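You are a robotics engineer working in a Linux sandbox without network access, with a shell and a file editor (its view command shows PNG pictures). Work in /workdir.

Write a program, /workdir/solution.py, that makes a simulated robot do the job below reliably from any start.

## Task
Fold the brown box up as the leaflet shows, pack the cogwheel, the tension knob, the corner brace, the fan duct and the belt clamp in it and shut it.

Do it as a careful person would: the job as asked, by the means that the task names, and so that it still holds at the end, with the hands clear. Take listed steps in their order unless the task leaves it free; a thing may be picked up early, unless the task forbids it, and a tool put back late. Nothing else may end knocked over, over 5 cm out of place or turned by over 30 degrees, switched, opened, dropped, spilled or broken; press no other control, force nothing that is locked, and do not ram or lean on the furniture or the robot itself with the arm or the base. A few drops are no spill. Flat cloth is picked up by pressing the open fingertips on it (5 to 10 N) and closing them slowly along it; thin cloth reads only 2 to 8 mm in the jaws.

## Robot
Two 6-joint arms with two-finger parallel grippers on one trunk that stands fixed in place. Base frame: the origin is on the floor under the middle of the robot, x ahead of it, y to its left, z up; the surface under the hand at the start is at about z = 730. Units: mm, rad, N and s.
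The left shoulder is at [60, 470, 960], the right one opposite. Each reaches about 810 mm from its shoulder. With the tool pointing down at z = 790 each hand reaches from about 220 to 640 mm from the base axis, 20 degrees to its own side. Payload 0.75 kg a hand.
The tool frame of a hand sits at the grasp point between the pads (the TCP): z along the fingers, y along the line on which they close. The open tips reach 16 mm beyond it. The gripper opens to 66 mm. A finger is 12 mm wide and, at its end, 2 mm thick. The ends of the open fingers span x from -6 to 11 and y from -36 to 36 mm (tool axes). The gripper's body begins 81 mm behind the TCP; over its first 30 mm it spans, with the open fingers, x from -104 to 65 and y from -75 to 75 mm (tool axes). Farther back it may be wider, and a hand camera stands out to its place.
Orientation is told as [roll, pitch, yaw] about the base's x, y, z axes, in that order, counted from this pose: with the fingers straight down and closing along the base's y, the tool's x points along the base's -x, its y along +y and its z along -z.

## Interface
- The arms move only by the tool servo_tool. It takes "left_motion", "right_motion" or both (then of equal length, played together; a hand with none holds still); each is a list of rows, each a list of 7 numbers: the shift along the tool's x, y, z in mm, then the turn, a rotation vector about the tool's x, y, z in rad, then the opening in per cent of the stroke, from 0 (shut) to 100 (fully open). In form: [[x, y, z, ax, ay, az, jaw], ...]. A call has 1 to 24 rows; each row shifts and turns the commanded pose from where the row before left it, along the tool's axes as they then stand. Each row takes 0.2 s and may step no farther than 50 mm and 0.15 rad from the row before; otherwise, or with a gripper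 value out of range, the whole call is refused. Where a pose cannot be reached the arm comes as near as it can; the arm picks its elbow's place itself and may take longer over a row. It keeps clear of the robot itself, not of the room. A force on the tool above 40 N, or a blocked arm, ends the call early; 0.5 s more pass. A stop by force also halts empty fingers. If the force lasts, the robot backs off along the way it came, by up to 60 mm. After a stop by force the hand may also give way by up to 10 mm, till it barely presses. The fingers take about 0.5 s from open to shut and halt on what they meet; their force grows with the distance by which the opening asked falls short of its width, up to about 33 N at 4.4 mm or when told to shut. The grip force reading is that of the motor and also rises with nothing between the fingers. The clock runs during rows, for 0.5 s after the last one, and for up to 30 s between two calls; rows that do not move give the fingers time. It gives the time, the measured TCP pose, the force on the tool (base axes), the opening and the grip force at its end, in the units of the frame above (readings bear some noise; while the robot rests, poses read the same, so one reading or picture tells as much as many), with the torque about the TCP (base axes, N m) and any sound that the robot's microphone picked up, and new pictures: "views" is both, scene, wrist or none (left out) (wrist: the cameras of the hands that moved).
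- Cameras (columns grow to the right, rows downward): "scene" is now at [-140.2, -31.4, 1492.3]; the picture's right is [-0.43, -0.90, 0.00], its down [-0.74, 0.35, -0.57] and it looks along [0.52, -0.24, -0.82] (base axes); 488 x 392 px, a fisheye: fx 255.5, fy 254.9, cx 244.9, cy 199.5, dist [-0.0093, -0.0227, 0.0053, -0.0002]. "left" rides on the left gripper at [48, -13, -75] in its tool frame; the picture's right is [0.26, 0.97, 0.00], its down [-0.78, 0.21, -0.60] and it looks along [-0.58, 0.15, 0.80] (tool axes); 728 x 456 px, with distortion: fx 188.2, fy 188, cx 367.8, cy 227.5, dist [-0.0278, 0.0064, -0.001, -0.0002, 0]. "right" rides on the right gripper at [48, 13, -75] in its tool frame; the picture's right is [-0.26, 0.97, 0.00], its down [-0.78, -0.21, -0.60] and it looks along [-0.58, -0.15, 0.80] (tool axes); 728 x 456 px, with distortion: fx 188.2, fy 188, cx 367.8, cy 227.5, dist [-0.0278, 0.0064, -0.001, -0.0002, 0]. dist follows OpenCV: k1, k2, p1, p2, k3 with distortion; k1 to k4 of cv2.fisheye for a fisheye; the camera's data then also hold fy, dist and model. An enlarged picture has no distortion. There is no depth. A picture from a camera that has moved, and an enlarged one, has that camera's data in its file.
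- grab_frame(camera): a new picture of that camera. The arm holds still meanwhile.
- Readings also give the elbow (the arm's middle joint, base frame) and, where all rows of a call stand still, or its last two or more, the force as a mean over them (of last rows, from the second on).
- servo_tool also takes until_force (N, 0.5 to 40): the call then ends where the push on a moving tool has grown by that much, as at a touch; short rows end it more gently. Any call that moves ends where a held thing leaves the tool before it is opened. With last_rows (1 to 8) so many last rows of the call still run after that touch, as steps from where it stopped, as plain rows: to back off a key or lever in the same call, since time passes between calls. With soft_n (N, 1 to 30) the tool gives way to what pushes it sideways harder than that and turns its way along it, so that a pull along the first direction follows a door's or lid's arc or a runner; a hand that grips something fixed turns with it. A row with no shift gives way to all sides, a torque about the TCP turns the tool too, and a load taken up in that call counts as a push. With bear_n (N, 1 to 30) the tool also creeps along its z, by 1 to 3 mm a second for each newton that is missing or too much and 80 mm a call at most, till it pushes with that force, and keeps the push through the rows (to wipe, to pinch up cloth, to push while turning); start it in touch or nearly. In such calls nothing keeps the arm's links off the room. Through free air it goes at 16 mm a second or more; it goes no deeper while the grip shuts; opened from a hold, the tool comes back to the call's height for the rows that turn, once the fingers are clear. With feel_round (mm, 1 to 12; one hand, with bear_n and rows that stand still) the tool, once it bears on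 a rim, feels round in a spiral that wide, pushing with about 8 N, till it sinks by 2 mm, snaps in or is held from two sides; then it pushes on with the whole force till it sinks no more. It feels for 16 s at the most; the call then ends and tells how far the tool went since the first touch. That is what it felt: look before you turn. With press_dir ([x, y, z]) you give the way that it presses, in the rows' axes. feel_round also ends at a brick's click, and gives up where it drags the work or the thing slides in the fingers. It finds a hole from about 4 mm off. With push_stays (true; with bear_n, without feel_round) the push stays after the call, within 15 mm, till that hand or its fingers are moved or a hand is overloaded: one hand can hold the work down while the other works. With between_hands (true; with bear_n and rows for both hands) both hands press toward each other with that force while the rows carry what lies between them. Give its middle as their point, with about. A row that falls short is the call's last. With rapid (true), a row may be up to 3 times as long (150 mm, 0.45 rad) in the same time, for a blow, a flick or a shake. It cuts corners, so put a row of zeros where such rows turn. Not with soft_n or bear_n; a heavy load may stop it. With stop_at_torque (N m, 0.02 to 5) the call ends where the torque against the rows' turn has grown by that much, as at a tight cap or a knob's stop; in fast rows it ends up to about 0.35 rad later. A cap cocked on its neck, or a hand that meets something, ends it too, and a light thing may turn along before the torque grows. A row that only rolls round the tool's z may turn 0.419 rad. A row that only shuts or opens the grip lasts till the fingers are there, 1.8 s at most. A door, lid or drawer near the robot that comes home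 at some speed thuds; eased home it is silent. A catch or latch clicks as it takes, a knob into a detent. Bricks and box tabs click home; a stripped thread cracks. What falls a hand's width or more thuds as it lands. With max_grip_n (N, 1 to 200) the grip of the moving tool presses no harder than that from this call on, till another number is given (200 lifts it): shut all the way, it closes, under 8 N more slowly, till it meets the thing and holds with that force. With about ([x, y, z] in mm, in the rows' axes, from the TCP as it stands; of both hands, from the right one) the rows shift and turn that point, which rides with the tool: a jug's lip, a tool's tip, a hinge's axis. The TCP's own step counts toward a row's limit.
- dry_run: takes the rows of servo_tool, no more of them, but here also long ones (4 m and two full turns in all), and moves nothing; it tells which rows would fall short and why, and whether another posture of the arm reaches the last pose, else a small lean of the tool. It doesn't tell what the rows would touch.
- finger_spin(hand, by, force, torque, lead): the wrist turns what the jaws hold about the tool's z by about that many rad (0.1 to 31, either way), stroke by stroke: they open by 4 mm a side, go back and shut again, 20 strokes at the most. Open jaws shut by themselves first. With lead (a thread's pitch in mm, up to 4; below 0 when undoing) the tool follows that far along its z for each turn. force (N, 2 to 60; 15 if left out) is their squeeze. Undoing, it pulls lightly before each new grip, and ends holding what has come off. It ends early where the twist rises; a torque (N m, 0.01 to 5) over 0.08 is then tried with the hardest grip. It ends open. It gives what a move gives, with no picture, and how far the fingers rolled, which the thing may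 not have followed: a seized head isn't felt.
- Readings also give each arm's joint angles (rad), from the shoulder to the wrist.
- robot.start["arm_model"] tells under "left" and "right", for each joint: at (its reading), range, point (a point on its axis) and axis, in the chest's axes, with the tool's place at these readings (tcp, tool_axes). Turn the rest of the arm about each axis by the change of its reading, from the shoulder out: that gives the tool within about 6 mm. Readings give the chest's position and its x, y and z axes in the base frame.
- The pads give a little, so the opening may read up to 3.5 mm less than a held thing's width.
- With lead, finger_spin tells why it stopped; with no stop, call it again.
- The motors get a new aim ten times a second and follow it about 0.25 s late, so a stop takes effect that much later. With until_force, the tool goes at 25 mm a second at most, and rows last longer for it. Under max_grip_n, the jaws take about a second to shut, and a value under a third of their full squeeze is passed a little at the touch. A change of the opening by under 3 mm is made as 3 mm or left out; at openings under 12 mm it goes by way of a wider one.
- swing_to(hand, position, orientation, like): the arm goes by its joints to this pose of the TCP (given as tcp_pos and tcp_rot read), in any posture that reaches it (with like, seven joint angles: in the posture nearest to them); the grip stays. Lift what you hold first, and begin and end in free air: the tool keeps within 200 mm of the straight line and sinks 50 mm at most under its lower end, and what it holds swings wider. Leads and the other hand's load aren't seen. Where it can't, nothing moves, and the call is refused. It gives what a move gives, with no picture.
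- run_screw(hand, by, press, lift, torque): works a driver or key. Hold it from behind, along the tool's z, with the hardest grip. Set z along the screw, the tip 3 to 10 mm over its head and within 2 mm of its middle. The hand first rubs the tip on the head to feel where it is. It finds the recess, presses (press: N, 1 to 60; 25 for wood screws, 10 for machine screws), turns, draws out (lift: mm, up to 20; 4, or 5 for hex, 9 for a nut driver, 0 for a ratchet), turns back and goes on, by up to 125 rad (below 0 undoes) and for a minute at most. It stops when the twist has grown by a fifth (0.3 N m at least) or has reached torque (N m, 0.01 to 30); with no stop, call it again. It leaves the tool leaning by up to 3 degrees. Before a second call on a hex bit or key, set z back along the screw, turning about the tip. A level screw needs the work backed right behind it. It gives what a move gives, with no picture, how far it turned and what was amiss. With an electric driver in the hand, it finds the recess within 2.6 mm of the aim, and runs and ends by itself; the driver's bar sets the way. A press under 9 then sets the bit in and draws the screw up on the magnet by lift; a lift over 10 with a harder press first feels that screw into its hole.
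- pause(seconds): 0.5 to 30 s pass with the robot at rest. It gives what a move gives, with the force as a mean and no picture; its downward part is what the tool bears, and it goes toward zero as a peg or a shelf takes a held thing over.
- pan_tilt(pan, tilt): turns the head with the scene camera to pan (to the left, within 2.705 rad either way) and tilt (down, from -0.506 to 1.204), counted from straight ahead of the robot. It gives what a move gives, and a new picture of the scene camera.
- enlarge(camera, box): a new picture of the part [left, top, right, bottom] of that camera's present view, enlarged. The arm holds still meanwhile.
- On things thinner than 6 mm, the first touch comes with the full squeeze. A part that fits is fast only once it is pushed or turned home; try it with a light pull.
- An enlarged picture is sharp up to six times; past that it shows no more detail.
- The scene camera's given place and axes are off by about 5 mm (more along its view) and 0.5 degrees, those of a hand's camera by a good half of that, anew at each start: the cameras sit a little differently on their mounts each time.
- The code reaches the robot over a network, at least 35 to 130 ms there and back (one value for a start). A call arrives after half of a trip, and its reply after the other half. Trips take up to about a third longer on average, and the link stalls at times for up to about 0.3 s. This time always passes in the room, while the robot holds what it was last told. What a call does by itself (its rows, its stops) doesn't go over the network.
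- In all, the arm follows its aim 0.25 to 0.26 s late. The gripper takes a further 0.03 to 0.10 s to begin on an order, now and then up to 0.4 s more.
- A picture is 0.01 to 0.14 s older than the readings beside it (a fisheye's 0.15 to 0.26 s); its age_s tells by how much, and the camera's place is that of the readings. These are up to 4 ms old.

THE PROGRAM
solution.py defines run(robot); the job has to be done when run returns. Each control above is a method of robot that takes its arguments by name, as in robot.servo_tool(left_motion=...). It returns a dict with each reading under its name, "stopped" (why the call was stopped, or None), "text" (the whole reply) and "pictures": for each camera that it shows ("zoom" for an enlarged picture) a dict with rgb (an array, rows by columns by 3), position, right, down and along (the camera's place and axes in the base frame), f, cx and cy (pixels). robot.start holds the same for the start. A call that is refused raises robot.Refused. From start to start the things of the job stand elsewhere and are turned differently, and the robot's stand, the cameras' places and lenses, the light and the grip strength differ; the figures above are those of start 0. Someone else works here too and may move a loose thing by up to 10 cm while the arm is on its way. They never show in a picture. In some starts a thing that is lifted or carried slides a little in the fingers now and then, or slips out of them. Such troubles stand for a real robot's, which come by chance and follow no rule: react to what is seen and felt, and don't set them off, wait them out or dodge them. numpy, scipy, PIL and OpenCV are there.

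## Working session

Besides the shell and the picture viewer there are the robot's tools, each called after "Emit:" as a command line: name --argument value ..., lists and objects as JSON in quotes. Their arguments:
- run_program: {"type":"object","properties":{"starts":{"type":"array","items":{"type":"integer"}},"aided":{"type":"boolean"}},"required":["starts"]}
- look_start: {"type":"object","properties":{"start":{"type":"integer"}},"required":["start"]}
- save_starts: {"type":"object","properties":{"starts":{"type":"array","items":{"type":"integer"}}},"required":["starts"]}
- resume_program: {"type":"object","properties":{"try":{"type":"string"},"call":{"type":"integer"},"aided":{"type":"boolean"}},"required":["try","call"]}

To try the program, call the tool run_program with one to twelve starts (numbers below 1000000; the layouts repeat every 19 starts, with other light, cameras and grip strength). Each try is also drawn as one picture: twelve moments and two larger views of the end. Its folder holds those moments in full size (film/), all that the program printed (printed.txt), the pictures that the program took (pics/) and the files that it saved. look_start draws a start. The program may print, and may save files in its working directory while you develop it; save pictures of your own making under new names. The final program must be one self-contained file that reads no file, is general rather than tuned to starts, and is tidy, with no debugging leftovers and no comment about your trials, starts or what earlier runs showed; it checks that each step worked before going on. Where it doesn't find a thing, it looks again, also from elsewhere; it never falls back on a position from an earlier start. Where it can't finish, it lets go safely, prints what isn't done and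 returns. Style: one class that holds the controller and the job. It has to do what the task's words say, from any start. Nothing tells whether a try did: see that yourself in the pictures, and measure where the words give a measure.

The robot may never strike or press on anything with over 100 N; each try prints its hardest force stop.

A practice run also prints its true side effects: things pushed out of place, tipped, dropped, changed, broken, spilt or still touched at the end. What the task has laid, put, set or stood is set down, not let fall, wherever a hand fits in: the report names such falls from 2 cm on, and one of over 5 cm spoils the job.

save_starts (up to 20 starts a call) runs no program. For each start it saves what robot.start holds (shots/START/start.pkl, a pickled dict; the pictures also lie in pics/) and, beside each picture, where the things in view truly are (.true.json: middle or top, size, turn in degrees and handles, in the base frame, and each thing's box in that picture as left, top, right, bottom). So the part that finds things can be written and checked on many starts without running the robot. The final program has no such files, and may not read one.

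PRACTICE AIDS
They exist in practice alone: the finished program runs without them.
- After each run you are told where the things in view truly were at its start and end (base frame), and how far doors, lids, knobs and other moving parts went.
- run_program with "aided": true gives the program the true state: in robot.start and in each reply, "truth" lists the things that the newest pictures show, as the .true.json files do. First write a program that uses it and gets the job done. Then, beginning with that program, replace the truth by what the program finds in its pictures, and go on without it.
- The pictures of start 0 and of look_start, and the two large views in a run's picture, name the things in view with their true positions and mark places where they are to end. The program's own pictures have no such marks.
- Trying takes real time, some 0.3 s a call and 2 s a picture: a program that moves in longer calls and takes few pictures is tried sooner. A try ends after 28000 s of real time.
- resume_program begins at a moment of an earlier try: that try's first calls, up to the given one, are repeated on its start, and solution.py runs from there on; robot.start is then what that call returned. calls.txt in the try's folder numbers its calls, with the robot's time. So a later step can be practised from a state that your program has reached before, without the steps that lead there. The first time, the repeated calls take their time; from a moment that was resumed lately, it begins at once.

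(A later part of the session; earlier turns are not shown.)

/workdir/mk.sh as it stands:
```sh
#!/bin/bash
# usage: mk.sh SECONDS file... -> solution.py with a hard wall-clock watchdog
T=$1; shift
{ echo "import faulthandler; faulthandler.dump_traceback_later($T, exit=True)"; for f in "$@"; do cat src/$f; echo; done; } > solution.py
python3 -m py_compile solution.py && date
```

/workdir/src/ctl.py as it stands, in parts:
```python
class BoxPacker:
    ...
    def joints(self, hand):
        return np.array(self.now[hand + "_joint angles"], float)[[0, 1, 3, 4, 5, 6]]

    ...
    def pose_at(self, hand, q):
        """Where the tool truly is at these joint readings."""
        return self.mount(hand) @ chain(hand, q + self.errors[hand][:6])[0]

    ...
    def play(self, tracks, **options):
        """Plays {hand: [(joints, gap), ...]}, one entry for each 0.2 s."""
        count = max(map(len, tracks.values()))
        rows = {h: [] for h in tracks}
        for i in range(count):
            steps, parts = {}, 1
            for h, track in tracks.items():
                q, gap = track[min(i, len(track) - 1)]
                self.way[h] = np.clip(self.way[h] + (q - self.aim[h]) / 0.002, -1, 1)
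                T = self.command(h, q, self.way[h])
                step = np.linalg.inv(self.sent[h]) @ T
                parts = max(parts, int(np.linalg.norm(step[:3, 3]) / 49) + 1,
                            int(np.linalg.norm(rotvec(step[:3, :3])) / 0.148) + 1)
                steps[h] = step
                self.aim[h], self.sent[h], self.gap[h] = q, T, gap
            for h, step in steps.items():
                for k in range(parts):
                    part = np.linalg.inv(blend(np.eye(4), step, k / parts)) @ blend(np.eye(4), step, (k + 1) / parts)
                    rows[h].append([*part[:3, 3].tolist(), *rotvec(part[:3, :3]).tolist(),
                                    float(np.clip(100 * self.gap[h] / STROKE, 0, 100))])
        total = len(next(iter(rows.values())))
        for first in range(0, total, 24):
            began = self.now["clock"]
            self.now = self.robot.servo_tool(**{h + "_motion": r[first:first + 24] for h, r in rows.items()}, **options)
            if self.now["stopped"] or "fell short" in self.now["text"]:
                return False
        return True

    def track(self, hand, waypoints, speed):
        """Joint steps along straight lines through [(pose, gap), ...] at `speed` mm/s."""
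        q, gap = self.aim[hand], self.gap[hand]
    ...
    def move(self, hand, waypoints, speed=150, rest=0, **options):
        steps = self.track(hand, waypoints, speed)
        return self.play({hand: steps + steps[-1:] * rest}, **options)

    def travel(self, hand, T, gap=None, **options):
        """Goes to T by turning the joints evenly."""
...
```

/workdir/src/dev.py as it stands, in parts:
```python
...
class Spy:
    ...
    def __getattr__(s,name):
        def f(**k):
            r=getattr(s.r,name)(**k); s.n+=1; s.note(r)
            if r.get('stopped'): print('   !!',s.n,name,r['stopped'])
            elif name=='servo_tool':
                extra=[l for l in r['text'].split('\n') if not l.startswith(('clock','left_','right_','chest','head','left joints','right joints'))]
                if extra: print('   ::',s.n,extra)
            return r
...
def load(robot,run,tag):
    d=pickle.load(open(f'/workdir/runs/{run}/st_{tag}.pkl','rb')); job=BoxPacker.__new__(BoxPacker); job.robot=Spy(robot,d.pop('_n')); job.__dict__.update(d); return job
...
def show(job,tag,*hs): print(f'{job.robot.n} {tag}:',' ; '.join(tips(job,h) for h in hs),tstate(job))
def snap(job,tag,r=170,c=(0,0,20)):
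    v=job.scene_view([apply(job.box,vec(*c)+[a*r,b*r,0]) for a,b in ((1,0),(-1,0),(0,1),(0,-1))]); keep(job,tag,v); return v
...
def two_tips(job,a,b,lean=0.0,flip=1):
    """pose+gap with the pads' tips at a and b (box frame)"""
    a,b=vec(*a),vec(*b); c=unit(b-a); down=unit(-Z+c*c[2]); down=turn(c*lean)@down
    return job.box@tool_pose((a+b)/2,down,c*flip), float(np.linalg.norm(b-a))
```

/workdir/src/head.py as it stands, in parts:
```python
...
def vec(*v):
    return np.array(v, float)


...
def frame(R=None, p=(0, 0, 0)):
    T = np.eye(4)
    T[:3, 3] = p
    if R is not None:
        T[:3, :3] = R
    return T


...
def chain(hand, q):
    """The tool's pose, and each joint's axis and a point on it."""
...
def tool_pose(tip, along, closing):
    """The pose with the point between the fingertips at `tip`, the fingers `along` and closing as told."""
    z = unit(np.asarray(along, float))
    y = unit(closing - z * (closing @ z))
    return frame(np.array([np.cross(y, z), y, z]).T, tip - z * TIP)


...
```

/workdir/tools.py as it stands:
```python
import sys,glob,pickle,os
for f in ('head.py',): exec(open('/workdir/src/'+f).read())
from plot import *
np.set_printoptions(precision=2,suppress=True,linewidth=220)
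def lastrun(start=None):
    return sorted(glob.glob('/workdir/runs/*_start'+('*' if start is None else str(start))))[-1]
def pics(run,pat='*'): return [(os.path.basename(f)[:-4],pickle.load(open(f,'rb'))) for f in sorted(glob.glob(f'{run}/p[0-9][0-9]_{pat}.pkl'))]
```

```bash
cd /workdir && sed -i "s/('clock','left_',/('stops so far','clock','left_',/" src/dev.py && grep -v 'stops so far' runs/009_start18/printed.txt | head -42; python3 -c "
from tools import *
np.set_printoptions(precision=4)
for e in pickle.load(open('runs/009_start18/k.pkl','rb')): print(e['tag'],e['qc']-e['q'])
"
```

```text
(0, 0, 5) r tips [-150.6    0.6    6.1] [-150.6    0.6    6.1] w 0.0 gf 16.5 F [0.8 2.6 4.4] [-0.19, 0.16, -0.03]
(0, 0, -1) r tips [-151.    -0.6    0.5] [-151.    -0.6    0.5] w 0.0 gf 16.8 F [-0.4 -4.2  7.9] [-0.04, 0.08, -0.04]
(0, 0, -4) r tips [-150.3   -0.4    0.5] [-150.3   -0.4    0.5] w 0.0 gf 16.4 F [ -3.  -10.6  14.3] [0.07, 0.02, 0.0]
(0, 0, -8) r tips [-150.3   -0.6    0.3] [-150.3   -0.6    0.3] w 0.0 gf 17.1 F [ -5.  -15.   25.2] [-0.34, 0.27, -0.04]
(4, 0, -8) r tips [-150.3   -1.     0.3] [-150.3   -1.     0.3] w 0.0 gf 16.8 F [-13.4 -24.1  26. ] [0.22, -0.08, 0.02]
   !! 29 servo_tool stopped in row 3 (right hand): the force on the tool passed its limit at 40 N (the readings are from after the stop); the commanded pose is now the measured one
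(8, 0, -8) r tips [-151.1    0.     1. ] [-151.1    0.     1. ] w 0.0 gf 0.0 F [0.2 0.4 1.8] [-0.19, 0.17, -0.04]
(0, 0, -8) r tips [-151.    0.    1.] [-151.4    0.     1. ] w 0.4 gf 1.1 F [ 5.   8.2 -1.8] [-0.26, 0.15, -0.04]
(-4, 0, -8) r tips [-153.1   -0.3    0.7] [-153.1   -0.3    0.7] w 0.0 gf 0.5 F [ 5.1 11.8 -4.3] [-0.21, 0.13, 0.04]
(-8, 0, -8) r tips [-153.1   -0.3    0.7] [-153.1   -0.3    0.7] w 0.0 gf 0.8 F [ 4.1 11.2 -3.1] [-0.21, 0.1, 0.03]
(0, 0, -8) r tips [-150.8   -0.3    0.6] [-150.8   -0.3    0.6] w 0.0 gf 0.1 F [ -9.2 -12.7  11. ] [0.26, -0.11, 0.07]
(0, 4, -8) r tips [-150.4    0.4    0.9] [-150.4    0.4    0.9] w 0.0 gf 0.0 F [ -7.9 -17.6  15.4] [0.25, -0.03, -0.01]
(0, 8, -8) r tips [-148.7    3.1    0.5] [-148.7    3.1    0.5] w 0.0 gf 0.0 F [ -6.7 -20.   16.6] [0.16, -0.03, 0.01]
(0, 0, -8) r tips [-147.     1.9    0.9] [-147.     1.9    0.9] w 0.0 gf 0.0 F [ 1.3 12.3 -2. ] [-0.22, 0.08, 0.07]
(0, -4, -8) r tips [-146.3   -3.6    0.1] [-146.3   -3.6    0.1] w 0.0 gf 0.0 F [ 3.3 12.5 -3.6] [-0.18, 0.15, -0.01]
(0, -8, -8) r tips [-145.7   -6.7    0.7] [-145.7   -6.7    0.7] w 0.0 gf 0.0 F [ 3.4 12.9 -2.4] [-0.19, 0.14, 0.01]
(0, 0, -8) r tips [-144.8   -5.4    0.7] [-144.8   -5.4    0.7] w 0.0 gf 0.0 F [ -4.  -19.4  15.5] [0.19, -0.11, -0.04]
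(0, 0, -11) r tips [-145.    -5.8    0.3] [-145.    -5.8    0.3] w 0.0 gf 0.2 F [ -6.6 -24.7  24.6] [0.22, -0.07, -0.05]
(0, 0, 80) r tips [-146.5   -0.7   84.2] [-146.5   -0.7   84.2] w 0.0 gf 0.2 F [-1.2 -1.9 -7.6] [0.26, -0.11, -0.02]
(0, 0, 5) r tips [ 168.  -151.2    9.8] [ 168.  -151.2    9.8] w 0.0 gf 0.0 F [-6.8 -2.   5.3] [-0.01, 0.29, 0.09]
(0, 0, -1) r tips [ 167.3 -150.8    3.6] [ 167.3 -150.8    3.6] w 0.0 gf 0.0 F [-8.  -2.6  5.1] [0.01, 0.26, 0.1]
(0, 0, -4) r tips [ 168.9 -150.5    4.1] [ 168.6 -150.4    3.9] w 0.4 gf 0.3 F [-10.8  -5.2   9.9] [0.09, 0.33, 0.02]
(0, 0, -8) r tips [ 171.  -150.4    3.7] [ 170.6 -150.3    3.5] w 0.4 gf 1.0 F [-12.5  -6.1  15. ] [-0.02, 0.42, 0.1]
(4, 0, -8) r tips [ 174.2 -149.5    4. ] [ 173.6 -149.4    3.7] w 0.7 gf 1.7 F [-18.2  -5.7  17.4] [-0.06, -0.11, -0.08]
(8, 0, -8) r tips [ 177.6 -148.7    3.9] [ 177.  -148.7    3.6] w 0.7 gf 1.9 F [-18.4  -6.3  17.5] [0.0, -0.05, -0.08]
(0, 0, -8) r tips [ 173.2 -149.7    3.1] [ 173.2 -149.7    3.1] w 0.0 gf 0.0 F [11.1  3.4 -4.1] [0.09, 0.2, 0.0]
(-4, 0, -8) r tips [ 168.4 -150.     3.3] [ 168.4 -150.     3.3] w 0.0 gf 0.0 F [11.2  3.1 -3.1] [0.01, 0.13, 0.12]
(-8, 0, -8) r tips [ 165.8 -150.5    3.3] [ 165.8 -150.5    3.3] w 0.0 gf 0.1 F [12.1  2.8 -3.9] [0.05, 0.15, 0.11]
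(0, 0, -8) r tips [ 169.3 -150.2    3.3] [ 168.6 -150.1    3.1] w 0.7 gf 1.4 F [-16.6  -6.3  16. ] [-0.05, -0.09, -0.03]
(0, 4, -8) r tips [ 172.  -148.5    3.6] [ 171.7 -148.5    3.4] w 0.4 gf 0.2 F [-16.7  -8.8  16.9] [-0.05, -0.06, -0.07]
(0, 8, -8) r tips [ 172.8 -145.7    2.9] [ 172.8 -145.7    2.9] w 0.0 gf 0.0 F [-14.   -9.4  15.7] [-0.05, -0.08, -0.09]
(0, 0, -8) r tips [ 171.6 -146.6    3.1] [ 171.6 -146.6    3.1] w 0.0 gf 0.0 F [10.7  5.3 -3.5] [0.03, 0.21, 0.08]
(0, -4, -8) r tips [ 170.6 -149.2    3.6] [ 170.6 -149.2    3.6] w 0.0 gf 0.0 F [ 9.9  6.1 -3.7] [0.02, 0.17, 0.1]
(0, -8, -8) r tips [ 170.1 -154.     3.7] [ 170.1 -154.     3.7] w 0.0 gf 0.1 F [ 6.1  4.7 -4. ] [0.1, -0.14, -0.09]
(0, 0, -8) r tips [ 171.6 -152.8    3.2] [ 171.6 -152.8    3.2] w 0.0 gf 0.2 F [-12.7  -8.2  16.6] [-0.12, 0.04, 0.06]
(0, 0, -11) r tips [ 172.  -151.6    3. ] [ 172.  -151.6    3. ] w 0.0 gf 0.3 F [-13.8  -9.9  21.8] [-0.07, 0.44, 0.14]
(0, 0, 80) r tips [ 167.1 -146.    82.7] [ 167.1 -146.    82.7] w 0.0 gf 0.0 F [-3.5 -0.3 -7.5] [0.06, -0.25, -0.12]
63 down: r tips [-65.5  -1.6   4.2] [-130.9   -2.3    2.1] w 65.5 gf 0.1 F [-5.  -9.9  7.5] box [405.0, -144.0, 731.0] -10.0 tilt 0 | 
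64 squeeze: r tips [-73.1   0.5   3.8] [-119.3   -0.1    2.2] w 46.2 gf 2.0 F [-6.2 -9.7  5.2] box [416.0, -144.0, 732.0] -11.0 tilt 0 | 
65 a5: r tips [-79.6   0.6   3.7] [-107.4    0.2    5.3] w 27.8 gf 0.3 F [-4.  -8.1  4.9] box [418.0, -144.0, 732.0] -11.0 tilt 0 | 
66 a10: r tips [-96.1  -1.8   4.3] [-96.1  -1.8   4.3] w 0.0 gf 11.1 F [-3.8 -7.2  3.4] box [414.0, -143.0, 732.0] -10.0 tilt 0 | 
67 a20: r tips [-95.1  -1.7   7.8] [-95.1  -1.7   7.8] w 0.0 gf 11.1 F [ -7.8 -10.5   2.9] box [414.0, -143.0, 732.0] -10.0 tilt 0 | 
(0, 0, 5) [ 0.0005 -0.0014 -0.0017 -0.0022  0.0008  0.0041]
(0, 0, -1) [ 0.0003 -0.     -0.0056 -0.0022 -0.0048  0.0041]
(0, 0, -4) [ 0.0013  0.0077 -0.0083 -0.0003 -0.01    0.0042]
(0, 0, -8) [ 0.0012  0.0171 -0.0116 -0.0004 -0.0215  0.0032]
(4, 0, -8) [-0.0104  0.0196 -0.0221 -0.0053 -0.0174  0.0007]
(8, 0, -8) [-0.0218  0.0222 -0.0239 -0.0072 -0.0183  0.0002]
(0, 0, -8) [ 0.0011 -0.0185  0.0028 -0.0054 -0.0285  0.0182]
(-4, 0, -8) [ 0.0066 -0.0209  0.0062 -0.0054 -0.0315  0.0278]
(-8, 0, -8) [ 0.0162 -0.0232  0.0115 -0.0055 -0.0344  0.0374]
(0, 0, -8) [ 0.0011  0.0151 -0.0104 -0.0163 -0.0275  0.0382]
(0, 4, -8) [ 0.0081  0.0177 -0.0152 -0.0142 -0.0344  0.0411]
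(0, 8, -8) [ 0.0123  0.0164 -0.0151 -0.0091 -0.0363  0.0383]
(0, 0, -8) [ 0.0061 -0.0255  0.0168 -0.0093 -0.0355  0.0322]
(0, -4, -8) [ 0.0099 -0.0249  0.0124 -0.0124 -0.0325  0.0361]
(0, -8, -8) [ 0.0106 -0.0231  0.0129 -0.0124 -0.0305  0.0389]
(0, 0, -8) [ 0.0221  0.0171 -0.0144 -0.0093 -0.0345  0.0432]
(0, 0, -11) [ 0.02    0.0229 -0.0132 -0.0034 -0.0496  0.0362]
(0, 0, 80) [ 0.0137 -0.0403  0.0067 -0.0053 -0.0314  0.0284]
(0, 0, 5) [ 0.0058 -0.0067  0.025   0.1572 -0.0507 -0.1371]
(0, 0, -1) [ 0.0058 -0.0063  0.0255  0.1768 -0.0545 -0.1541]
(0, 0, -4) [ 0.0028  0.001   0.0261  0.2503 -0.0531 -0.2329]
(0, 0, -8) [ 0.0048  0.0081  0.026   0.2713 -0.0513 -0.2521]
(4, 0, -8) [ 0.0013  0.0095  0.0205  0.2339 -0.0386 -0.2153]
(8, 0, -8) [-0.0011  0.009   0.0208  0.2213 -0.0398 -0.2021]
(0, 0, -8) [ 0.0098 -0.0334  0.0442  0.2513 -0.0393 -0.2311]
(-4, 0, -8) [ 0.0103 -0.0305  0.0406  0.2705 -0.0387 -0.2498]
(-8, 0, -8) [ 0.013  -0.0316  0.0419  0.2873 -0.035  -0.2649]
(0, 0, -8) [ 0.0028  0.0101  0.019   0.2543 -0.0423 -0.2361]
(0, 4, -8) [ 0.0119  0.0082  0.0233  0.2769 -0.0417 -0.2618]
(0, 8, -8) [ 0.021   0.0055  0.0244  0.1611 -0.0457 -0.1341]
(0, 0, -8) [-0.0022 -0.0334  0.0442  0.2553 -0.0372 -0.2431]
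(0, -4, -8) [-0.0045 -0.0314  0.0427  0.2497 -0.0375 -0.2367]
(0, -8, -8) [-0.0068 -0.0293  0.0421  0.3317 -0.0369 -0.3148]
(0, 0, -8) [ 0.0168  0.0081  0.02    0.2073 -0.0402 -0.1821]
(0, 0, -11) [ 0.0168  0.0144  0.0204  0.2171 -0.0474 -0.1962]
(0, 0, 80) [ 0.0009 -0.057   0.0352  0.0288 -0.0451 -0.0135]
```

```bash
cd /workdir && python3 - <<'EOF'
import re
s=open('src/ctl.py').read()
s=s.replace('''            began = self.now["clock"]
''','')
s=s.replace('''            if self.now["stopped"] or "fell short" in self.now["text"]:
                return False
''','''            if self.now["stopped"] or "fell short" in self.now["text"]:
                for h in tracks:
                    self.aim[h], self.way[h] = self.joints(h), np.zeros(6)
                    self.sent[h] = chain(h, self.aim[h])[0]
                return False
''')
open('src/ctl.py','w').write(s)
EOF
cat > src/x4.py <<'EOF'
def run(robot):
    job=load(robot,'007_start18','cal'); h='right'; log=[]
    V=dict(views='scene')
    A=lambda z: job.box@tool_pose(vec(0,100,z),vec(0.3,-0.6,-1),vec(1,0.5,0))
    job.travel('left',A(60),0); job.move('left',[(A(10),0)]); job.move('left',[(A(-5),0)],speed=30,rest=2,**V); show(job,'anchor','left')
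    # open right hand, one pad pushes
    def P(x,z,lean=0): 
        c=vec(np.cos(lean),0,np.sin(lean))
        return job.box@tool_pose(vec(x,-30,z),vec(np.sin(lean),0,-np.cos(lean)),c)
    lean=0.3
    job.travel(h,P(-140,60,lean),0)
    job.move(h,[(P(-140,10,lean),0)]); job.move(h,[(P(-140,-1.5,lean),0)],speed=30,rest=1,**V); show(job,'down',h)
    job.move(h,[(P(-128,-1.5,lean),0)],speed=20,rest=1,**V); show(job,'push',h)
    for a in (5,10,20,30,45,60,75,90):
        r=np.radians(a); L=41
        job.move(h,[(P(-86.5-L*np.cos(r),-1.5+L*np.sin(r),lean),0)],speed=25,rest=1,**V); show(job,f'a{a}',h)
        if a in (20,60): snap(job,'up',r=90,c=(-90,0,20))
    job.move(h,[(P(-150,40,lean),0)],rest=2,**V); show(job,'away',h)
    snap(job,'end',r=150,c=(-50,0,20))
EOF
./mk.sh 900 head.py ctl.py see.py dev.py x4.py
```

```text
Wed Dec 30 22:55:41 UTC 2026
```

Emit:
resume_program --try "007_start18" --call 22 --aided true

```text
start 18: the program crashed; ended at 77 s after 14 calls; force stops 0; side effects: spares box front is still touched; picture: runs/010_start18/film.png
truly, at the start (base frame, mm): brown box middle [404.0, -144.0, 731.0], turned 170.0 degrees; cogwheel middle [613.0, 172.0, 738.0], turned -156.0 degrees; brown box inside top [404.0, -146.0, 733.0], turned 170.0 degrees; tension knob middle [462.0, 131.0, 738.0], turned 95.0 degrees; corner brace middle [564.0, 105.0, 739.0], turned -170.0 degrees; fan duct middle [473.0, 245.0, 738.0], turned 7.0 degrees; belt clamp middle [398.0, 122.0, 738.0], turned 79.0 degrees; brown box right side middle [297.0, -125.0, 731.0], turned to -0.0 degrees (shut 90.0, open 0.0); top bearing middle [375.0, 360.0, 735.0], turned -90.0 degrees; bed spacer middle [440.0, 375.0, 738.0], turned -90.0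 degrees; hand knob middle [315.0, 360.0, 739.0], turned -90.0 degrees; brown box right front ear middle [316.0, -20.0, 731.0], turned to -0.0 degrees (shut 90.0, open 0.0); brown box front wall middle [423.0, -42.0, 731.0], turned to -0.0 degrees (shut 90.0, open 0.0); brown box right back ear middle [278.0, -227.0, 731.0], turned to 0.0 degrees (shut 90.0, open 0.0); brown box wall top middle [427.0, -16.0, 731.0], turned to -0.0 degrees (shut 90.0, open 0.0); brown box back wall middle [386.0, -247.0, 731.0], turned to -0.0 degrees (shut 90.0, open 0.0)
truly, at the end (base frame, mm): brown box middle [407.0, -149.0, 732.0], turned 169.0 degrees; cogwheel middle [613.0, 172.0, 738.0], turned -156.0 degrees; brown box inside top [407.0, -150.0, 733.0], turned 169.0 degrees; tension knob middle [462.0, 131.0, 738.0], turned 95.0 degrees; fan duct middle [473.0, 245.0, 738.0], turned 7.0 degrees; belt clamp middle [398.0, 122.0, 738.0], turned 79.0 degrees; brown box front wall middle [426.0, -46.0, 731.0], turned to -0.0 degrees (shut 90.0, open 0.0); brown box wall top middle [431.0, -21.0, 731.0], turned to 0.0 degrees (shut 90.0, open 0.0); brown box inner wall middle [436.0, 4.0, 732.0], turned to 0.0 degrees (shut 90.0, open 0.0); brown box right side middle [300.0, -128.0, 732.0], turned to 0.0 degrees (shut 90.0, open 0.0); brown box right front ear middle [320.0, -23.0, 732.0], turned to 0.0 degrees (shut 90.0, open 0.0); brown box right back ear middle [281.0, -230.0, 732.0], turned to -0.0 degrees (shut 90.0, open 0.0); brown box left front ear middle [534.0, -64.0, 732.0], turned to 0.0 degrees (shut 90.0, open 0.0); brown box left side middle [514.0, -169.0, 732.0], turned to 0.0 degrees (shut 90.0, open 0.0); brown box back wall middle [387.0, -251.0, 732.0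], turned to -0.0 degrees (shut 90.0, open 0.0); brown box right lid wing middle [271.0, -333.0, 732.0], turned to 0.0 degrees (shut 90.0, open 0.0)
truly, parts that move: brown box right side turns from 90 (shut) to 0 (open) degrees: -0 at the start, -0 to -0 on the way, 0 at the end; brown box right front ear turns from 90 (shut) to 0 (open) degrees: -0 at the start, -0 to -0 on the way, 0 at the end; brown box front wall turns from 90 (shut) to 0 (open) degrees: -0 at the start, -0 to -0 on the way, -0 at the end; brown box right back ear turns from 90 (shut) to 0 (open) degrees: 0 at the start, 0 to 0 on the way, -0 at the end; brown box wall top turns from 90 (shut) to 0 (open) degrees: -0 at the start, -0 to -0 on the way, 0 at the end; brown box back wall turns from 90 (shut) to 0 (open) degrees: -0 at the start, -0 to -0 on the way, -0 at the end; brown box lid flap turns from 90 (shut) to 0 (open) degrees: 0 at the start, 0 to 0 on the way, 0 at the end; brown box lid turns from 90 (shut) to 0 (open) degrees: -0 at the start, -0 to -0 on the way, -0 at the end
25 anchor: l tips [ 0.4 94.3  6.2] [ 0.4 94.3  6.2] w 0.0 gf 17.0 F [-11.2   8.9  12.3] box [406.0, -147.0, 732.0] -11.0 tilt 0 | 
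   :: 28 ["right hand out of reach, approached as far as the arm can: row 1 (row 1: the arm would meet the robot's body; short by 10.0 mm and 0.0 rad)"]
   :: 29 ["right hand out of reach, approached as far as the arm can: row 1 (row 1: the arm would meet the robot's body; short by 5.0 mm and 0.0 rad)"]
29 down: r tips [-139.4  -30.6   44.3] [-139.4  -30.6   44.3] w 0.0 gf 17.4 F [0.7 2.  4.5] box [407.0, -148.0, 732.0] -11.0 tilt 0 | 
30 push: r tips [-128.1  -34.3   42.6] [-128.1  -34.3   42.6] w 0.0 gf 16.1 F [-2.8 -6.3  3.3] box [407.0, -148.0, 732.0] -11.0 tilt 0 | 
31 a5: r tips [-127.3  -33.3   46.4] [-127.3  -33.3   46.4] w 0.0 gf 16.9 F [-0.4 -1.9 -7.3] box [407.0, -148.0, 732.0] -11.0 tilt 0 | 
32 a10: r tips [-127.   -32.8   50. ] [-127.   -32.8   50. ] w 0.0 gf 17.4 F [-1.4 -2.3 -6.7] box [407.0, -148.0, 732.0] -11.0 tilt 0 | 
33 a20: r tips [-125.4  -32.    56.7] [-125.4  -32.    56.7] w 0.0 gf 17.1 F [-1.5 -2.9 -7.2] box [407.0, -149.0, 732.0] -11.0 tilt 0 | 
35 a30: r tips [-122.1  -31.5   63.1] [-122.1  -31.5   63.1] w 0.0 gf 16.9 F [-1.1 -1.6 -7.2] box [407.0, -149.0, 732.0] -11.0 tilt 0 | 
36 a45: r tips [-117.1  -32.3   69.9] [-117.1  -32.3   69.9] w 0.0 gf 16.7 F [-0.4 -2.6 -6.4] box [407.0, -149.0, 732.0] -11.0 tilt 0 | 
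Traceback (most recent call last):
  File "solution.py", line 559, in run
    job.move(h,[(P(-86.5-L*np.cos(r),-1.5+L*np.sin(r),lean),0)],speed=25,rest=1,**V); show(job,f'a{a}',h)
    ~~~~~~~~^^^^^^^^^^^^^^^^^^^^^^^^^^^^^^^^^^^^^^^^^^^^^^^^^^^^^^^^^^^^^^^^^^^^^^^^
  File "solution.py", line 309, in move
    steps = self.track(hand, waypoints, speed)
  File "solution.py", line 303, in track
    raise Unfinished(f"the {hand} arm does not reach")
<run_path>.Unfinished: the right arm does not reach
```

```bash
cd /workdir && sed -i 's/"fell short" in/"out of reach" in/' src/ctl.py
cat > src/x4.py <<'EOF'
def run(robot):
    job=load(robot,'007_start18','cal'); h='right'; log=[]
    V=dict(views='scene')
    A=lambda z: job.box@tool_pose(vec(0,100,z),vec(0.3,-0.6,-1),vec(1,0.5,0))
    job.travel('left',A(60),0); job.move('left',[(A(10),0)]); job.move('left',[(A(-5),0)],speed=30,rest=2,**V); show(job,'anchor','left')
    job.box=frame(p=(2,-3,0))@job.box
    # open right hand, one pad pushes
    def P(x,z,lean=0): 
        c=vec(np.cos(lean),0,np.sin(lean))
        return job.box@tool_pose(vec(x,-30,z)+33*c,vec(np.sin(lean),0,-np.cos(lean)),c)
    lean=0.1
    job.travel(h,P(-137,60,lean),66)
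    job.move(h,[(P(-137,10,lean),66)]); job.move(h,[(P(-137,-1.5,lean),66)],speed=30,rest=1,**V); show(job,'down',h)
    job.move(h,[(P(-127,-1.5,lean),66)],speed=20,rest=1,**V); show(job,'push',h)
    for a in (5,10,20,30,45,60,75,90):
        r=np.radians(a); L=40
        job.move(h,[(P(-86.5-L*np.cos(r),-1.5+L*np.sin(r),lean),66)],speed=25,rest=1,**V); show(job,f'a{a}',h)
        if a in (20,60): snap(job,'up',r=90,c=(-90,0,20))
    job.move(h,[(P(-130,40,lean),66)],rest=2,**V); show(job,'away',h)
    job.move(h,[(P(-130,90,lean),66)],rest=2,**V); show(job,'away',h)
    snap(job,'end',r=150,c=(-50,0,20))
EOF
./mk.sh 900 head.py ctl.py see.py dev.py x4.py
```

```text
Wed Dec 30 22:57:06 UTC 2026
```

Emit:
resume_program --try "007_start18" --call 22 --aided true

```text
start 18: the program ran to its end; ended at 80 s after 20 calls; force stops 0; side effects: spares box front is still touched; picture: runs/011_start18/film.png
truly, at the start (base frame, mm): brown box middle [404.0, -144.0, 731.0], turned 170.0 degrees; cogwheel middle [613.0, 172.0, 738.0], turned -156.0 degrees; brown box inside top [404.0, -146.0, 733.0], turned 170.0 degrees; tension knob middle [462.0, 131.0, 738.0], turned 95.0 degrees; corner brace middle [564.0, 105.0, 739.0], turned -170.0 degrees; fan duct middle [473.0, 245.0, 738.0], turned 7.0 degrees; belt clamp middle [398.0, 122.0, 738.0], turned 79.0 degrees; brown box right side middle [297.0, -125.0, 731.0], turned to -0.0 degrees (shut 90.0, open 0.0); top bearing middle [375.0, 360.0, 735.0], turned -90.0 degrees; bed spacer middle [440.0, 375.0, 738.0], turned -90.0 degrees; hand knob middle [315.0, 360.0, 739.0], turned -90.0 degrees; brown box right front ear middle [316.0, -20.0, 731.0], turned to -0.0 degrees (shut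 90.0, open 0.0); brown box front wall middle [423.0, -42.0, 731.0], turned to -0.0 degrees (shut 90.0, open 0.0); brown box right back ear middle [278.0, -227.0, 731.0], turned to 0.0 degrees (shut 90.0, open 0.0); brown box wall top middle [427.0, -16.0, 731.0], turned to -0.0 degrees (shut 90.0, open 0.0); brown box back wall middle [386.0, -247.0, 731.0], turned to -0.0 degrees (shut 90.0, open 0.0)
truly, at the end (base frame, mm): brown box middle [409.0, -149.0, 732.0], turned 170.0 degrees; cogwheel middle [613.0, 172.0, 738.0], turned -156.0 degrees; brown box inside top [409.0, -150.0, 733.0], turned 170.0 degrees; tension knob middle [462.0, 131.0, 738.0], turned 95.0 degrees; fan duct middle [473.0, 245.0, 738.0], turned 7.0 degrees; belt clamp middle [398.0, 122.0, 738.0], turned 79.0 degrees; brown box front wall middle [427.0, -46.0, 731.0], turned to 0.0 degrees (shut 90.0, open 0.0); brown box wall top middle [432.0, -21.0, 731.0], turned to 0.0 degrees (shut 90.0, open 0.0); brown box inner wall middle [436.0, 5.0, 732.0], turned to 0.0 degrees (shut 90.0, open 0.0); brown box right front ear middle [320.0, -25.0, 732.0], turned to 0.0 degrees (shut 90.0, open 0.0); brown box right side middle [302.0, -130.0, 732.0], turned to 1.4 degrees (shut 90.0, open 0.0); brown box left front ear middle [535.0, -62.0, 732.0], turned to 0.1 degrees (shut 90.0, open 0.0); brown box right back ear middle [284.0, -232.0, 732.0], turned to -0.0 degrees (shut 90.0, open 0.0); brown box left side middle [517.0, -168.0, 732.0], turned to 0.0 degrees (shut 90.0, open 0.0); brown box back wall middle [391.0, -251.0, 732.0], turned to -0.1 degrees (shut 90.0, open 0.0); brown box right lid wing middle [276.0, -335.0, 731.0], turned to 0.0 degrees (shut 90.0, open 0.0)
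truly, parts that move: brown box right side turns from 90 (shut) to 0 (open) degrees: -0 at the start, -0 to 1.4 on the way, 1.4 at the end; brown box right front ear turns from 90 (shut) to 0 (open) degrees: -0 at the start, -0 to -0 on the way, 0 at the end; brown box front wall turns from 90 (shut) to 0 (open) degrees: -0 at the start, -0 to 0.1 on the way, 0 at the end; brown box right back ear turns from 90 (shut) to 0 (open) degrees: 0 at the start, 0 to 0 on the way, -0 at the end; brown box wall top turns from 90 (shut) to 0 (open) degrees: -0 at the start, -0 to -0 on the way, 0 at the end; brown box back wall turns from 90 (shut) to 0 (open) degrees: -0 at the start, -0.1 to -0 on the way, -0.1 at the end; brown box lid flap turns from 90 (shut) to 0 (open) degrees: 0 at the start, 0 to 0 on the way, 0 at the end; brown box lid turns from 90 (shut) to 0 (open) degrees: -0 at the start, -0 to -0 on the way, -0 at the end
25 anchor: l tips [ 0.4 94.3  6.2] [ 0.4 94.3  6.2] w 0.0 gf 17.0 F [-11.2   8.9  12.3] box [406.0, -147.0, 732.0] -11.0 tilt 0 | 
28 down: r tips [-71.  -29.7   7. ] [-136.6  -30.     0.4] w 65.9 gf 0.1 F [ 2.   0.8 12.7] box [406.0, -148.0, 732.0] -11.0 tilt 0 | 
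29 push: r tips [-66.3 -27.6   6.9] [-131.9  -28.2    0.6] w 65.9 gf 0.1 F [-10.6  -9.1  11.7] box [406.0, -148.0, 732.0] -11.0 tilt 0 | 
30 a5: r tips [-62.  -28.9   8.6] [-127.6  -29.1    2.1] w 65.9 gf 0.1 F [-2.1  0.2 -7.5] box [409.0, -148.0, 732.0] -10.0 tilt 0 | side-=1
31 a10: r tips [-59.7 -29.3  13. ] [-125.2  -29.1    6.3] w 65.9 gf 0.1 F [-1.9 -2.2 -6.9] box [409.0, -148.0, 732.0] -10.0 tilt 0 | side-=1
32 a20: r tips [-58.4 -29.6  19.1] [-124.   -29.6   12.6] w 65.9 gf 0.0 F [-2.1 -2.5 -7. ] box [409.0, -148.0, 732.0] -10.0 tilt 0 | side-=1
34 a30: r tips [-55.1 -29.4  25.5] [-120.7  -29.4   18.9] w 65.9 gf 0.0 F [-1.9 -2.5 -6.9] box [409.0, -148.0, 732.0] -10.0 tilt 0 | side-=1
35 a45: r tips [-48.2 -29.5  33.3] [-113.7  -29.4   26.7] w 65.9 gf 0.1 F [-1.2 -2.7 -7.3] box [409.0, -149.0, 732.0] -10.0 tilt 0 | side-=1
36 a60: r tips [-39.7 -30.   39.7] [-105.3  -29.9   33. ] w 65.9 gf 0.1 F [-0.3  0.9 -5.7] box [409.0, -149.0, 732.0] -10.0 tilt 0 | side-=1
38 a75: r tips [-31.2 -29.3  44.4] [-96.7 -29.2  37.7] w 65.9 gf 0.0 F [-3.4 -3.8 -4.8] box [409.0, -149.0, 732.0] -10.0 tilt 0 | side-=1
39 a90: r tips [-22.  -29.4  44.8] [-87.5 -29.3  38.1] w 65.9 gf 0.1 F [-4.6 -7.7  1.4] box [409.0, -149.0, 732.0] -10.0 tilt 0 | side-=1
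40 away: r tips [-63.8 -29.8  47.1] [-129.3  -29.9   40.3] w 65.9 gf 0.0 F [ 5.  10.2 -5.7] box [409.0, -149.0, 732.0] -10.0 tilt 0 | side-=1
41 away: r tips [-63.8 -29.3  96.6] [-129.4  -29.3   89.6] w 65.9 gf 0.1 F [-0.3 -2.1 -6.8] box [409.0, -149.0, 732.0] -10.0 tilt 0 | side-=1
```

```bash
cd /workdir && cat > src/x5.py <<'EOF'
def run(robot):
    job=load(robot,'007_start18','cal'); h='right'; log=[]
    V=dict(views='scene')
    xi=-72; D=frame(p=(0,0,-9))
    def P(xo,zo,y=0):
        T,g=two_tips(job,(xo,y,zo),(xi,y,3)); return D@T,g
    job.travel(h,*two_tips(job,(-137,0,50),(xi,0,53)))
    job.move(h,[two_tips(job,(-137,0,10),(xi,0,13))],rest=1)
    job.move(h,[P(-137,0.3)],speed=40,rest=2,**V); show(job,'down',h)
    job.move(h,[P(-126,0.3)],speed=15,rest=2,**V); show(job,'squeeze',h)
    for a in (4,8,12,20,30,40,50):
        r=np.radians(a); L=39
        job.move(h,[P(-86.5-L*np.cos(r),0.3+45*np.sin(r))],speed=15,rest=1,**V); show(job,f'a{a}',h)
    snap(job,'up',r=90,c=(-90,0,20))
    T=job.pose_at(h,job.aim[h])
    job.move(h,[(T,66)],rest=2,**V); show(job,'open',h)
    job.move(h,[(frame(p=(0,0,80))@T,66)],rest=2,**V); show(job,'away',h)
EOF
./mk.sh 900 head.py ctl.py see.py dev.py x5.py
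```

```text
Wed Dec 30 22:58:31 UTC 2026
```

Emit:
resume_program --try "007_start18" --call 22 --aided true

```text
start 18: the program ran to its end; ended at 75 s after 14 calls; force stops 0; side effects: none; picture: runs/012_start18/film.png
truly, at the start (base frame, mm): brown box middle [404.0, -144.0, 731.0], turned 170.0 degrees; cogwheel middle [613.0, 172.0, 738.0], turned -156.0 degrees; brown box inside top [404.0, -146.0, 733.0], turned 170.0 degrees; tension knob middle [462.0, 131.0, 738.0], turned 95.0 degrees; corner brace middle [564.0, 105.0, 739.0], turned -170.0 degrees; fan duct middle [473.0, 245.0, 738.0], turned 7.0 degrees; belt clamp middle [398.0, 122.0, 738.0], turned 79.0 degrees; brown box right side middle [297.0, -125.0, 731.0], turned to -0.0 degrees (shut 90.0, open 0.0); top bearing middle [375.0, 360.0, 735.0], turned -90.0 degrees; bed spacer middle [440.0, 375.0, 738.0], turned -90.0 degrees; hand knob middle [315.0, 360.0, 739.0], turned -90.0 degrees; brown box right front ear middle [316.0, -20.0, 731.0], turned to -0.0 degrees (shut 90.0, open 0.0); brown box front wall middle [423.0, -42.0, 731.0], turned to -0.0 degrees (shut 90.0, open 0.0); brown box right back ear middle [278.0, -227.0, 731.0], turned to 0.0 degrees (shut 90.0, open 0.0); brown box wall top middle [427.0, -16.0, 731.0], turned to -0.0 degrees (shut 90.0, open 0.0); brown box back wall middle [386.0, -247.0, 731.0], turned to -0.0 degrees (shut 90.0, open 0.0)
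truly, at the end (base frame, mm): brown box middle [409.0, -140.0, 732.0], turned 169.0 degrees; cogwheel middle [613.0, 172.0, 738.0], turned -156.0 degrees; brown box inside top [409.0, -141.0, 733.0], turned 169.0 degrees; tension knob middle [462.0, 131.0, 738.0], turned 95.0 degrees; corner brace middle [564.0, 105.0, 739.0], turned -170.0 degrees; fan duct middle [473.0, 245.0, 738.0], turned 7.0 degrees; belt clamp middle [398.0, 122.0, 738.0], turned 79.0 degrees; brown box right side middle [302.0, -119.0, 732.0], turned to 0.0 degrees (shut 90.0, open 0.0); brown box right back ear middle [283.0, -221.0, 732.0], turned to 0.0 degrees (shut 90.0, open 0.0); brown box right front ear middle [322.0, -15.0, 732.0], turned to 0.0 degrees (shut 90.0, open 0.0); brown box back wall middle [390.0, -242.0, 732.0], turned to -0.0 degrees (shut 90.0, open 0.0); brown box front wall middle [429.0, -37.0, 732.0], turned to 0.0 degrees (shut 90.0, open 0.0); brown box wall top middle [433.0, -12.0, 732.0], turned to 0.0 degrees (shut 90.0, open 0.0); brown box inner wall middle [438.0, 13.0, 732.0], turned to 0.0 degrees (shut 90.0, open 0.0); brown box left side middle [516.0, -160.0, 732.0], turned to 0.0 degrees (shut 90.0, open 0.0); brown box right lid wing middle [273.0, -324.0, 732.0], turned to 0.0 degrees (shut 90.0, open 0.0)
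truly, parts that move: brown box right side turns from 90 (shut) to 0 (open) degrees: -0 at the start, -0 to 12 on the way, 0 at the end; brown box right front ear turns from 90 (shut) to 0 (open) degrees: -0 at the start, -0 to -0 on the way, 0 at the end; brown box front wall turns from 90 (shut) to 0 (open) degrees: -0 at the start, -0 to -0 on the way, 0 at the end; brown box right back ear turns from 90 (shut) to 0 (open) degrees: 0 at the start, 0 to 0 on the way, 0 at the end; brown box wall top turns from 90 (shut) to 0 (open) degrees: -0 at the start, -0 to -0 on the way, 0 at the end; brown box back wall turns from 90 (shut) to 0 (open) degrees: -0 at the start, -0 to -0 on the way, -0 at the end; brown box lid flap turns from 90 (shut) to 0 (open) degrees: 0 at the start, 0 to 0 on the way, 0 at the end; brown box lid turns from 90 (shut) to 0 (open) degrees: -0 at the start, -0 to -0 on the way, -0 at the end
25 down: r tips [-71.    2.4   3.4] [-136.5    2.5    0.5] w 65.5 gf 0.2 F [ -6.4 -13.1  19. ] box [407.0, -141.0, 731.0] -11.0 tilt 0 | 
26 squeeze: r tips [-71.1   4.8   3.7] [-128.     5.1    0.7] w 57.0 gf 5.7 F [ -8.3 -11.3  19.7] box [407.0, -140.0, 731.0] -11.0 tilt 0 | 
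27 a4: r tips [-70.1   5.6   3.9] [-126.7    6.     3.9] w 56.6 gf 6.3 F [-10.7 -12.7  15.8] box [408.0, -139.0, 731.0] -11.0 tilt 0 | side-=4
28 a8: r tips [-70.3   6.4   4. ] [-126.8    6.6    7.2] w 56.6 gf 6.2 F [ -9.8 -13.6  17.9] box [408.0, -139.0, 731.0] -11.0 tilt 0 | side-=8
29 a12: r tips [-70.1   5.4   3.6] [-126.     5.6   10.1] w 56.2 gf 5.2 F [ -9.1 -11.1  18. ] box [408.0, -139.0, 731.0] -11.0 tilt 0 | side-=12
30 a20: r tips [-70.3   6.    4.5] [-121.1    5.8   16.6] w 52.2 gf 0.1 F [ -9.1 -11.6  16.2] box [408.0, -139.0, 731.0] -11.0 tilt 0 | 
31 a30: r tips [-71.    6.1   4.2] [-119.1    5.6   23.4] w 51.8 gf 0.1 F [-7.7 -9.3 15.5] box [408.0, -139.0, 731.0] -11.0 tilt 0 | 
32 a40: r tips [-70.7   5.9   4.1] [-115.4    5.5   30.3] w 51.8 gf 0.0 F [-8.2 -9.2 14. ] box [408.0, -139.0, 731.0] -11.0 tilt 0 | 
33 a50: r tips [-70.5   5.9   4.4] [-111.     5.2   36.7] w 51.8 gf 0.1 F [-7.4 -7.5 13.9] box [408.0, -139.0, 731.0] -11.0 tilt 0 | 
35 open: r tips [-69.9   6.6   5.2] [-118.     5.9   44.6] w 62.2 gf 0.1 F [-9.7 -8.8 18.7] box [408.0, -139.0, 731.0] -11.0 tilt 0 | 
36 away: r tips [-63.8   1.8  71.9] [-115.6    1.5  112.6] w 65.9 gf 0.0 F [ 6.6  8.  -5.4] box [409.0, -140.0, 732.0] -11.0 tilt 0 |
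```

```bash
cd /workdir && cat > src/x5.py <<'EOF'
def run(robot):
    job=load(robot,'007_start18','cal'); h='right'; log=[]
    V=dict(views='scene')
    xi=-75; D=frame(p=(0,0,-9))
    def P(xo,zo,y=0):
        T,g=two_tips(job,(xo,y,zo),(xi,y,3)); return D@T,g
    job.travel(h,*two_tips(job,(-137,0,50),(xi,0,53)))
    job.move(h,[two_tips(job,(-137,0,10),(xi,0,13))],rest=1)
    job.move(h,[P(-137,0.3)],speed=40,rest=2,**V); show(job,'down',h)
    T,g=P(-129.5,0.3); g-=4
    job.move(h,[(T,g)],speed=15,rest=2,**V); show(job,f'squeeze {g}',h)
    for a in (8,12,16,20,25,30,35,40,45,50):
        r=np.radians(a); L=43
        job.move(h,[(P(-86.5-L*np.cos(r),0.3+45*np.sin(r))[0],g)],speed=15,rest=1,**V); show(job,f'a{a}',h)
    snap(job,'up',r=90,c=(-90,0,20))
    T=job.pose_at(h,job.aim[h])
    job.move(h,[(T,66)],rest=2,**V); show(job,'open',h)
    job.move(h,[(frame(p=(0,0,80))@T,66)],rest=2,**V); show(job,'away',h)
EOF
./mk.sh 900 head.py ctl.py see.py dev.py x5.py
```

```text
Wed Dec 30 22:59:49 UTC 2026
```

Emit:
resume_program --try "007_start18" --call 22 --aided true

```text
start 18: the program ran to its end; ended at 78 s after 17 calls; force stops 0; side effects: none; picture: runs/013_start18/film.png
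truly, at the start (base frame, mm): brown box middle [404.0, -144.0, 731.0], turned 170.0 degrees; cogwheel middle [613.0, 172.0, 738.0], turned -156.0 degrees; brown box inside top [404.0, -146.0, 733.0], turned 170.0 degrees; tension knob middle [462.0, 131.0, 738.0], turned 95.0 degrees; corner brace middle [564.0, 105.0, 739.0], turned -170.0 degrees; fan duct middle [473.0, 245.0, 738.0], turned 7.0 degrees; belt clamp middle [398.0, 122.0, 738.0], turned 79.0 degrees; brown box right side middle [297.0, -125.0, 731.0], turned to -0.0 degrees (shut 90.0, open 0.0); top bearing middle [375.0, 360.0, 735.0], turned -90.0 degrees; bed spacer middle [440.0, 375.0, 738.0], turned -90.0 degrees; hand knob middle [315.0, 360.0, 739.0], turned -90.0 degrees; brown box right front ear middle [316.0, -20.0, 731.0], turned to -0.0 degrees (shut 90.0, open 0.0); brown box front wall middle [423.0, -42.0, 731.0], turned to -0.0 degrees (shut 90.0, open 0.0); brown box right back ear middle [278.0, -227.0, 731.0], turned to 0.0 degrees (shut 90.0, open 0.0); brown box wall top middle [427.0, -16.0, 731.0], turned to -0.0 degrees (shut 90.0, open 0.0); brown box back wall middle [386.0, -247.0, 731.0], turned to -0.0 degrees (shut 90.0, open 0.0)
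truly, at the end (base frame, mm): brown box middle [410.0, -139.0, 732.0], turned 169.0 degrees; cogwheel middle [613.0, 172.0, 738.0], turned -156.0 degrees; brown box inside top [410.0, -141.0, 733.0], turned 169.0 degrees; tension knob middle [462.0, 131.0, 738.0], turned 95.0 degrees; corner brace middle [564.0, 105.0, 739.0], turned -170.0 degrees; fan duct middle [473.0, 245.0, 738.0], turned 7.0 degrees; belt clamp middle [398.0, 122.0, 738.0], turned 79.0 degrees; brown box right side middle [303.0, -118.0, 732.0], turned to 0.1 degrees (shut 90.0, open 0.0); brown box right back ear middle [284.0, -220.0, 732.0], turned to 0.1 degrees (shut 90.0, open 0.0); brown box right front ear middle [323.0, -14.0, 732.0], turned to 0.1 degrees (shut 90.0, open 0.0); brown box back wall middle [390.0, -242.0, 732.0], turned to -0.0 degrees (shut 90.0, open 0.0); brown box front wall middle [430.0, -37.0, 732.0], turned to 0.1 degrees (shut 90.0, open 0.0); brown box wall top middle [435.0, -11.0, 732.0], turned to -0.0 degrees (shut 90.0, open 0.0); brown box inner wall middle [440.0, 14.0, 732.0], turned to -0.0 degrees (shut 90.0, open 0.0); brown box left side middle [517.0, -160.0, 732.0], turned to 0.0 degrees (shut 90.0, open 0.0); brown box right lid wing middle [274.0, -323.0, 732.0], turned to 0.0 degrees (shut 90.0, open 0.0)
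truly, parts that move: brown box right side turns from 90 (shut) to 0 (open) degrees: -0 at the start, -0 to 10.7 on the way, 0.1 at the end; brown box right front ear turns from 90 (shut) to 0 (open) degrees: -0 at the start, -0 to 0.1 on the way, 0.1 at the end; brown box front wall turns from 90 (shut) to 0 (open) degrees: -0 at the start, -0 to 0.1 on the way, 0.1 at the end; brown box right back ear turns from 90 (shut) to 0 (open) degrees: 0 at the start, 0 to 0.1 on the way, 0.1 at the end; brown box wall top turns from 90 (shut) to 0 (open) degrees: -0 at the start, -0 to -0 on the way, -0 at the end; brown box back wall turns from 90 (shut) to 0 (open) degrees: -0 at the start, -0 to -0 on the way, -0 at the end; brown box lid flap turns from 90 (shut) to 0 (open) degrees: 0 at the start, 0 to 0 on the way, 0 at the end; brown box lid turns from 90 (shut) to 0 (open) degrees: -0 at the start, -0 to -0 on the way, -0 at the end
25 down: r tips [-74.    2.4   3.8] [-135.4    2.6    0.7] w 61.4 gf 0.2 F [ -7.  -14.2  19.8] box [407.0, -141.0, 731.0] -11.0 tilt 0 | 
26 squeeze 50.5668397472311: r tips [-74.3   4.4   3.8] [-127.5    4.9    1. ] w 53.3 gf 5.3 F [ -8.3 -12.8  20. ] box [408.0, -139.0, 731.0] -11.0 tilt 0 | 
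27 a8: r tips [-74.5   4.8   3.6] [-127.3    5.2    6.5] w 52.9 gf 4.8 F [-10.3 -13.4  16.2] box [408.0, -139.0, 731.0] -11.0 tilt 0 | side-=8
28 a12: r tips [-74.5   4.5   3.6] [-126.6    4.8    9.5] w 52.5 gf 4.7 F [ -8.8 -13.5  17. ] box [408.0, -139.0, 731.0] -11.0 tilt 0 | side-=11
29 a16: r tips [-74.6   4.4   4. ] [-123.8    4.4   12.7] w 50.0 gf 0.0 F [-6.1 -9.9 15.6] box [408.0, -139.0, 731.0] -11.0 tilt 0 | 
30 a20: r tips [-74.7   4.6   3.9] [-123.3    4.7   15.4] w 50.0 gf 0.1 F [ -8.1 -12.   16. ] box [408.0, -139.0, 731.0] -11.0 tilt 0 | 
31 a25: r tips [-75.    5.1   4.5] [-122.3    5.1   19.6] w 49.6 gf 0.1 F [ -7.7 -11.1  15.8] box [408.0, -139.0, 731.0] -11.0 tilt 0 | 
32 a30: r tips [-74.4   4.8   4. ] [-120.5    4.6   22.4] w 49.6 gf 0.0 F [ -7.4 -10.   14.8] box [408.0, -139.0, 731.0] -11.0 tilt 0 | 
33 a35: r tips [-74.6   4.7   4.1] [-119.1    4.3   26. ] w 49.6 gf 0.0 F [ -7.7 -10.3  14.8] box [408.0, -139.0, 731.0] -11.0 tilt 0 | 
34 a40: r tips [-75.2   4.8   4.1] [-117.7    4.4   28.9] w 49.2 gf 0.0 F [-7.4 -9.1 14.8] box [408.0, -139.0, 731.0] -11.0 tilt 0 | 
35 a45: r tips [-75.2   4.7   4.3] [-115.5    4.3   32.4] w 49.2 gf 0.2 F [-7.6 -8.4 13.8] box [408.0, -139.0, 731.0] -11.0 tilt 0 | 
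36 a50: r tips [-74.4   4.9   5.2] [-112.7    4.3   36.1] w 49.2 gf 0.1 F [-5.2 -5.  12.8] box [408.0, -139.0, 731.0] -11.0 tilt 0 | 
38 open: r tips [-73.2   5.7   4.5] [-120.9    5.1   44.4] w 62.2 gf 0.0 F [-6.9 -7.1 20.1] box [409.0, -138.0, 731.0] -11.0 tilt 0 | 
39 away: r tips [-68.4   1.   71.4] [-119.7    0.8  112.7] w 65.9 gf 0.0 F [ 1.5  2.5 -6. ] box [410.0, -139.0, 732.0] -11.0 tilt 0 |
```

```bash
cd /workdir && cat > src/x5.py <<'EOF'
def run(robot):
    job=load(robot,'007_start18','cal'); h='right'; log=[]
    V=dict(views='scene')
    yi=-74; D=frame(p=(0,0,-7)); x=-104
    job.box=frame(p=(1,2,0))@job.box
    def P(yo,zo):
        T,g=two_tips(job,(x,yo,zo),(x,yi,3)); return D@T,g
    job.travel(h,*two_tips(job,(x,-137,50),(x,yi,53)))
    job.move(h,[two_tips(job,(x,-137,10),(x,yi,13))],rest=1)
    job.move(h,[P(-137,0.3)],speed=40,rest=2,**V); show(job,'down',h)
    T,g=P(-128,0.3); g-=4
    job.move(h,[(T,g)],speed=15,rest=2,**V); show(job,f'squeeze {g}',h)
    for a in (8,16,25,35,45,55):
        r=np.radians(a); L=50
        job.move(h,[(P(-78-L*np.cos(r),0.3+52*np.sin(r))[0],g)],speed=15,rest=1,**V); show(job,f'a{a}',h)
    snap(job,'up',r=90,c=(-90,-90,20))
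    T=job.pose_at(h,job.aim[h])
    job.move(h,[(T,66)],rest=2,**V); show(job,'open',h)
    job.move(h,[(frame(p=(0,0,80))@T,66)],rest=2,**V); show(job,'away',h)
    snap(job,'up',r=90,c=(-90,-90,20))
EOF
./mk.sh 900 head.py ctl.py see.py dev.py x5.py
```

```text
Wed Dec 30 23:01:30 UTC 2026
```

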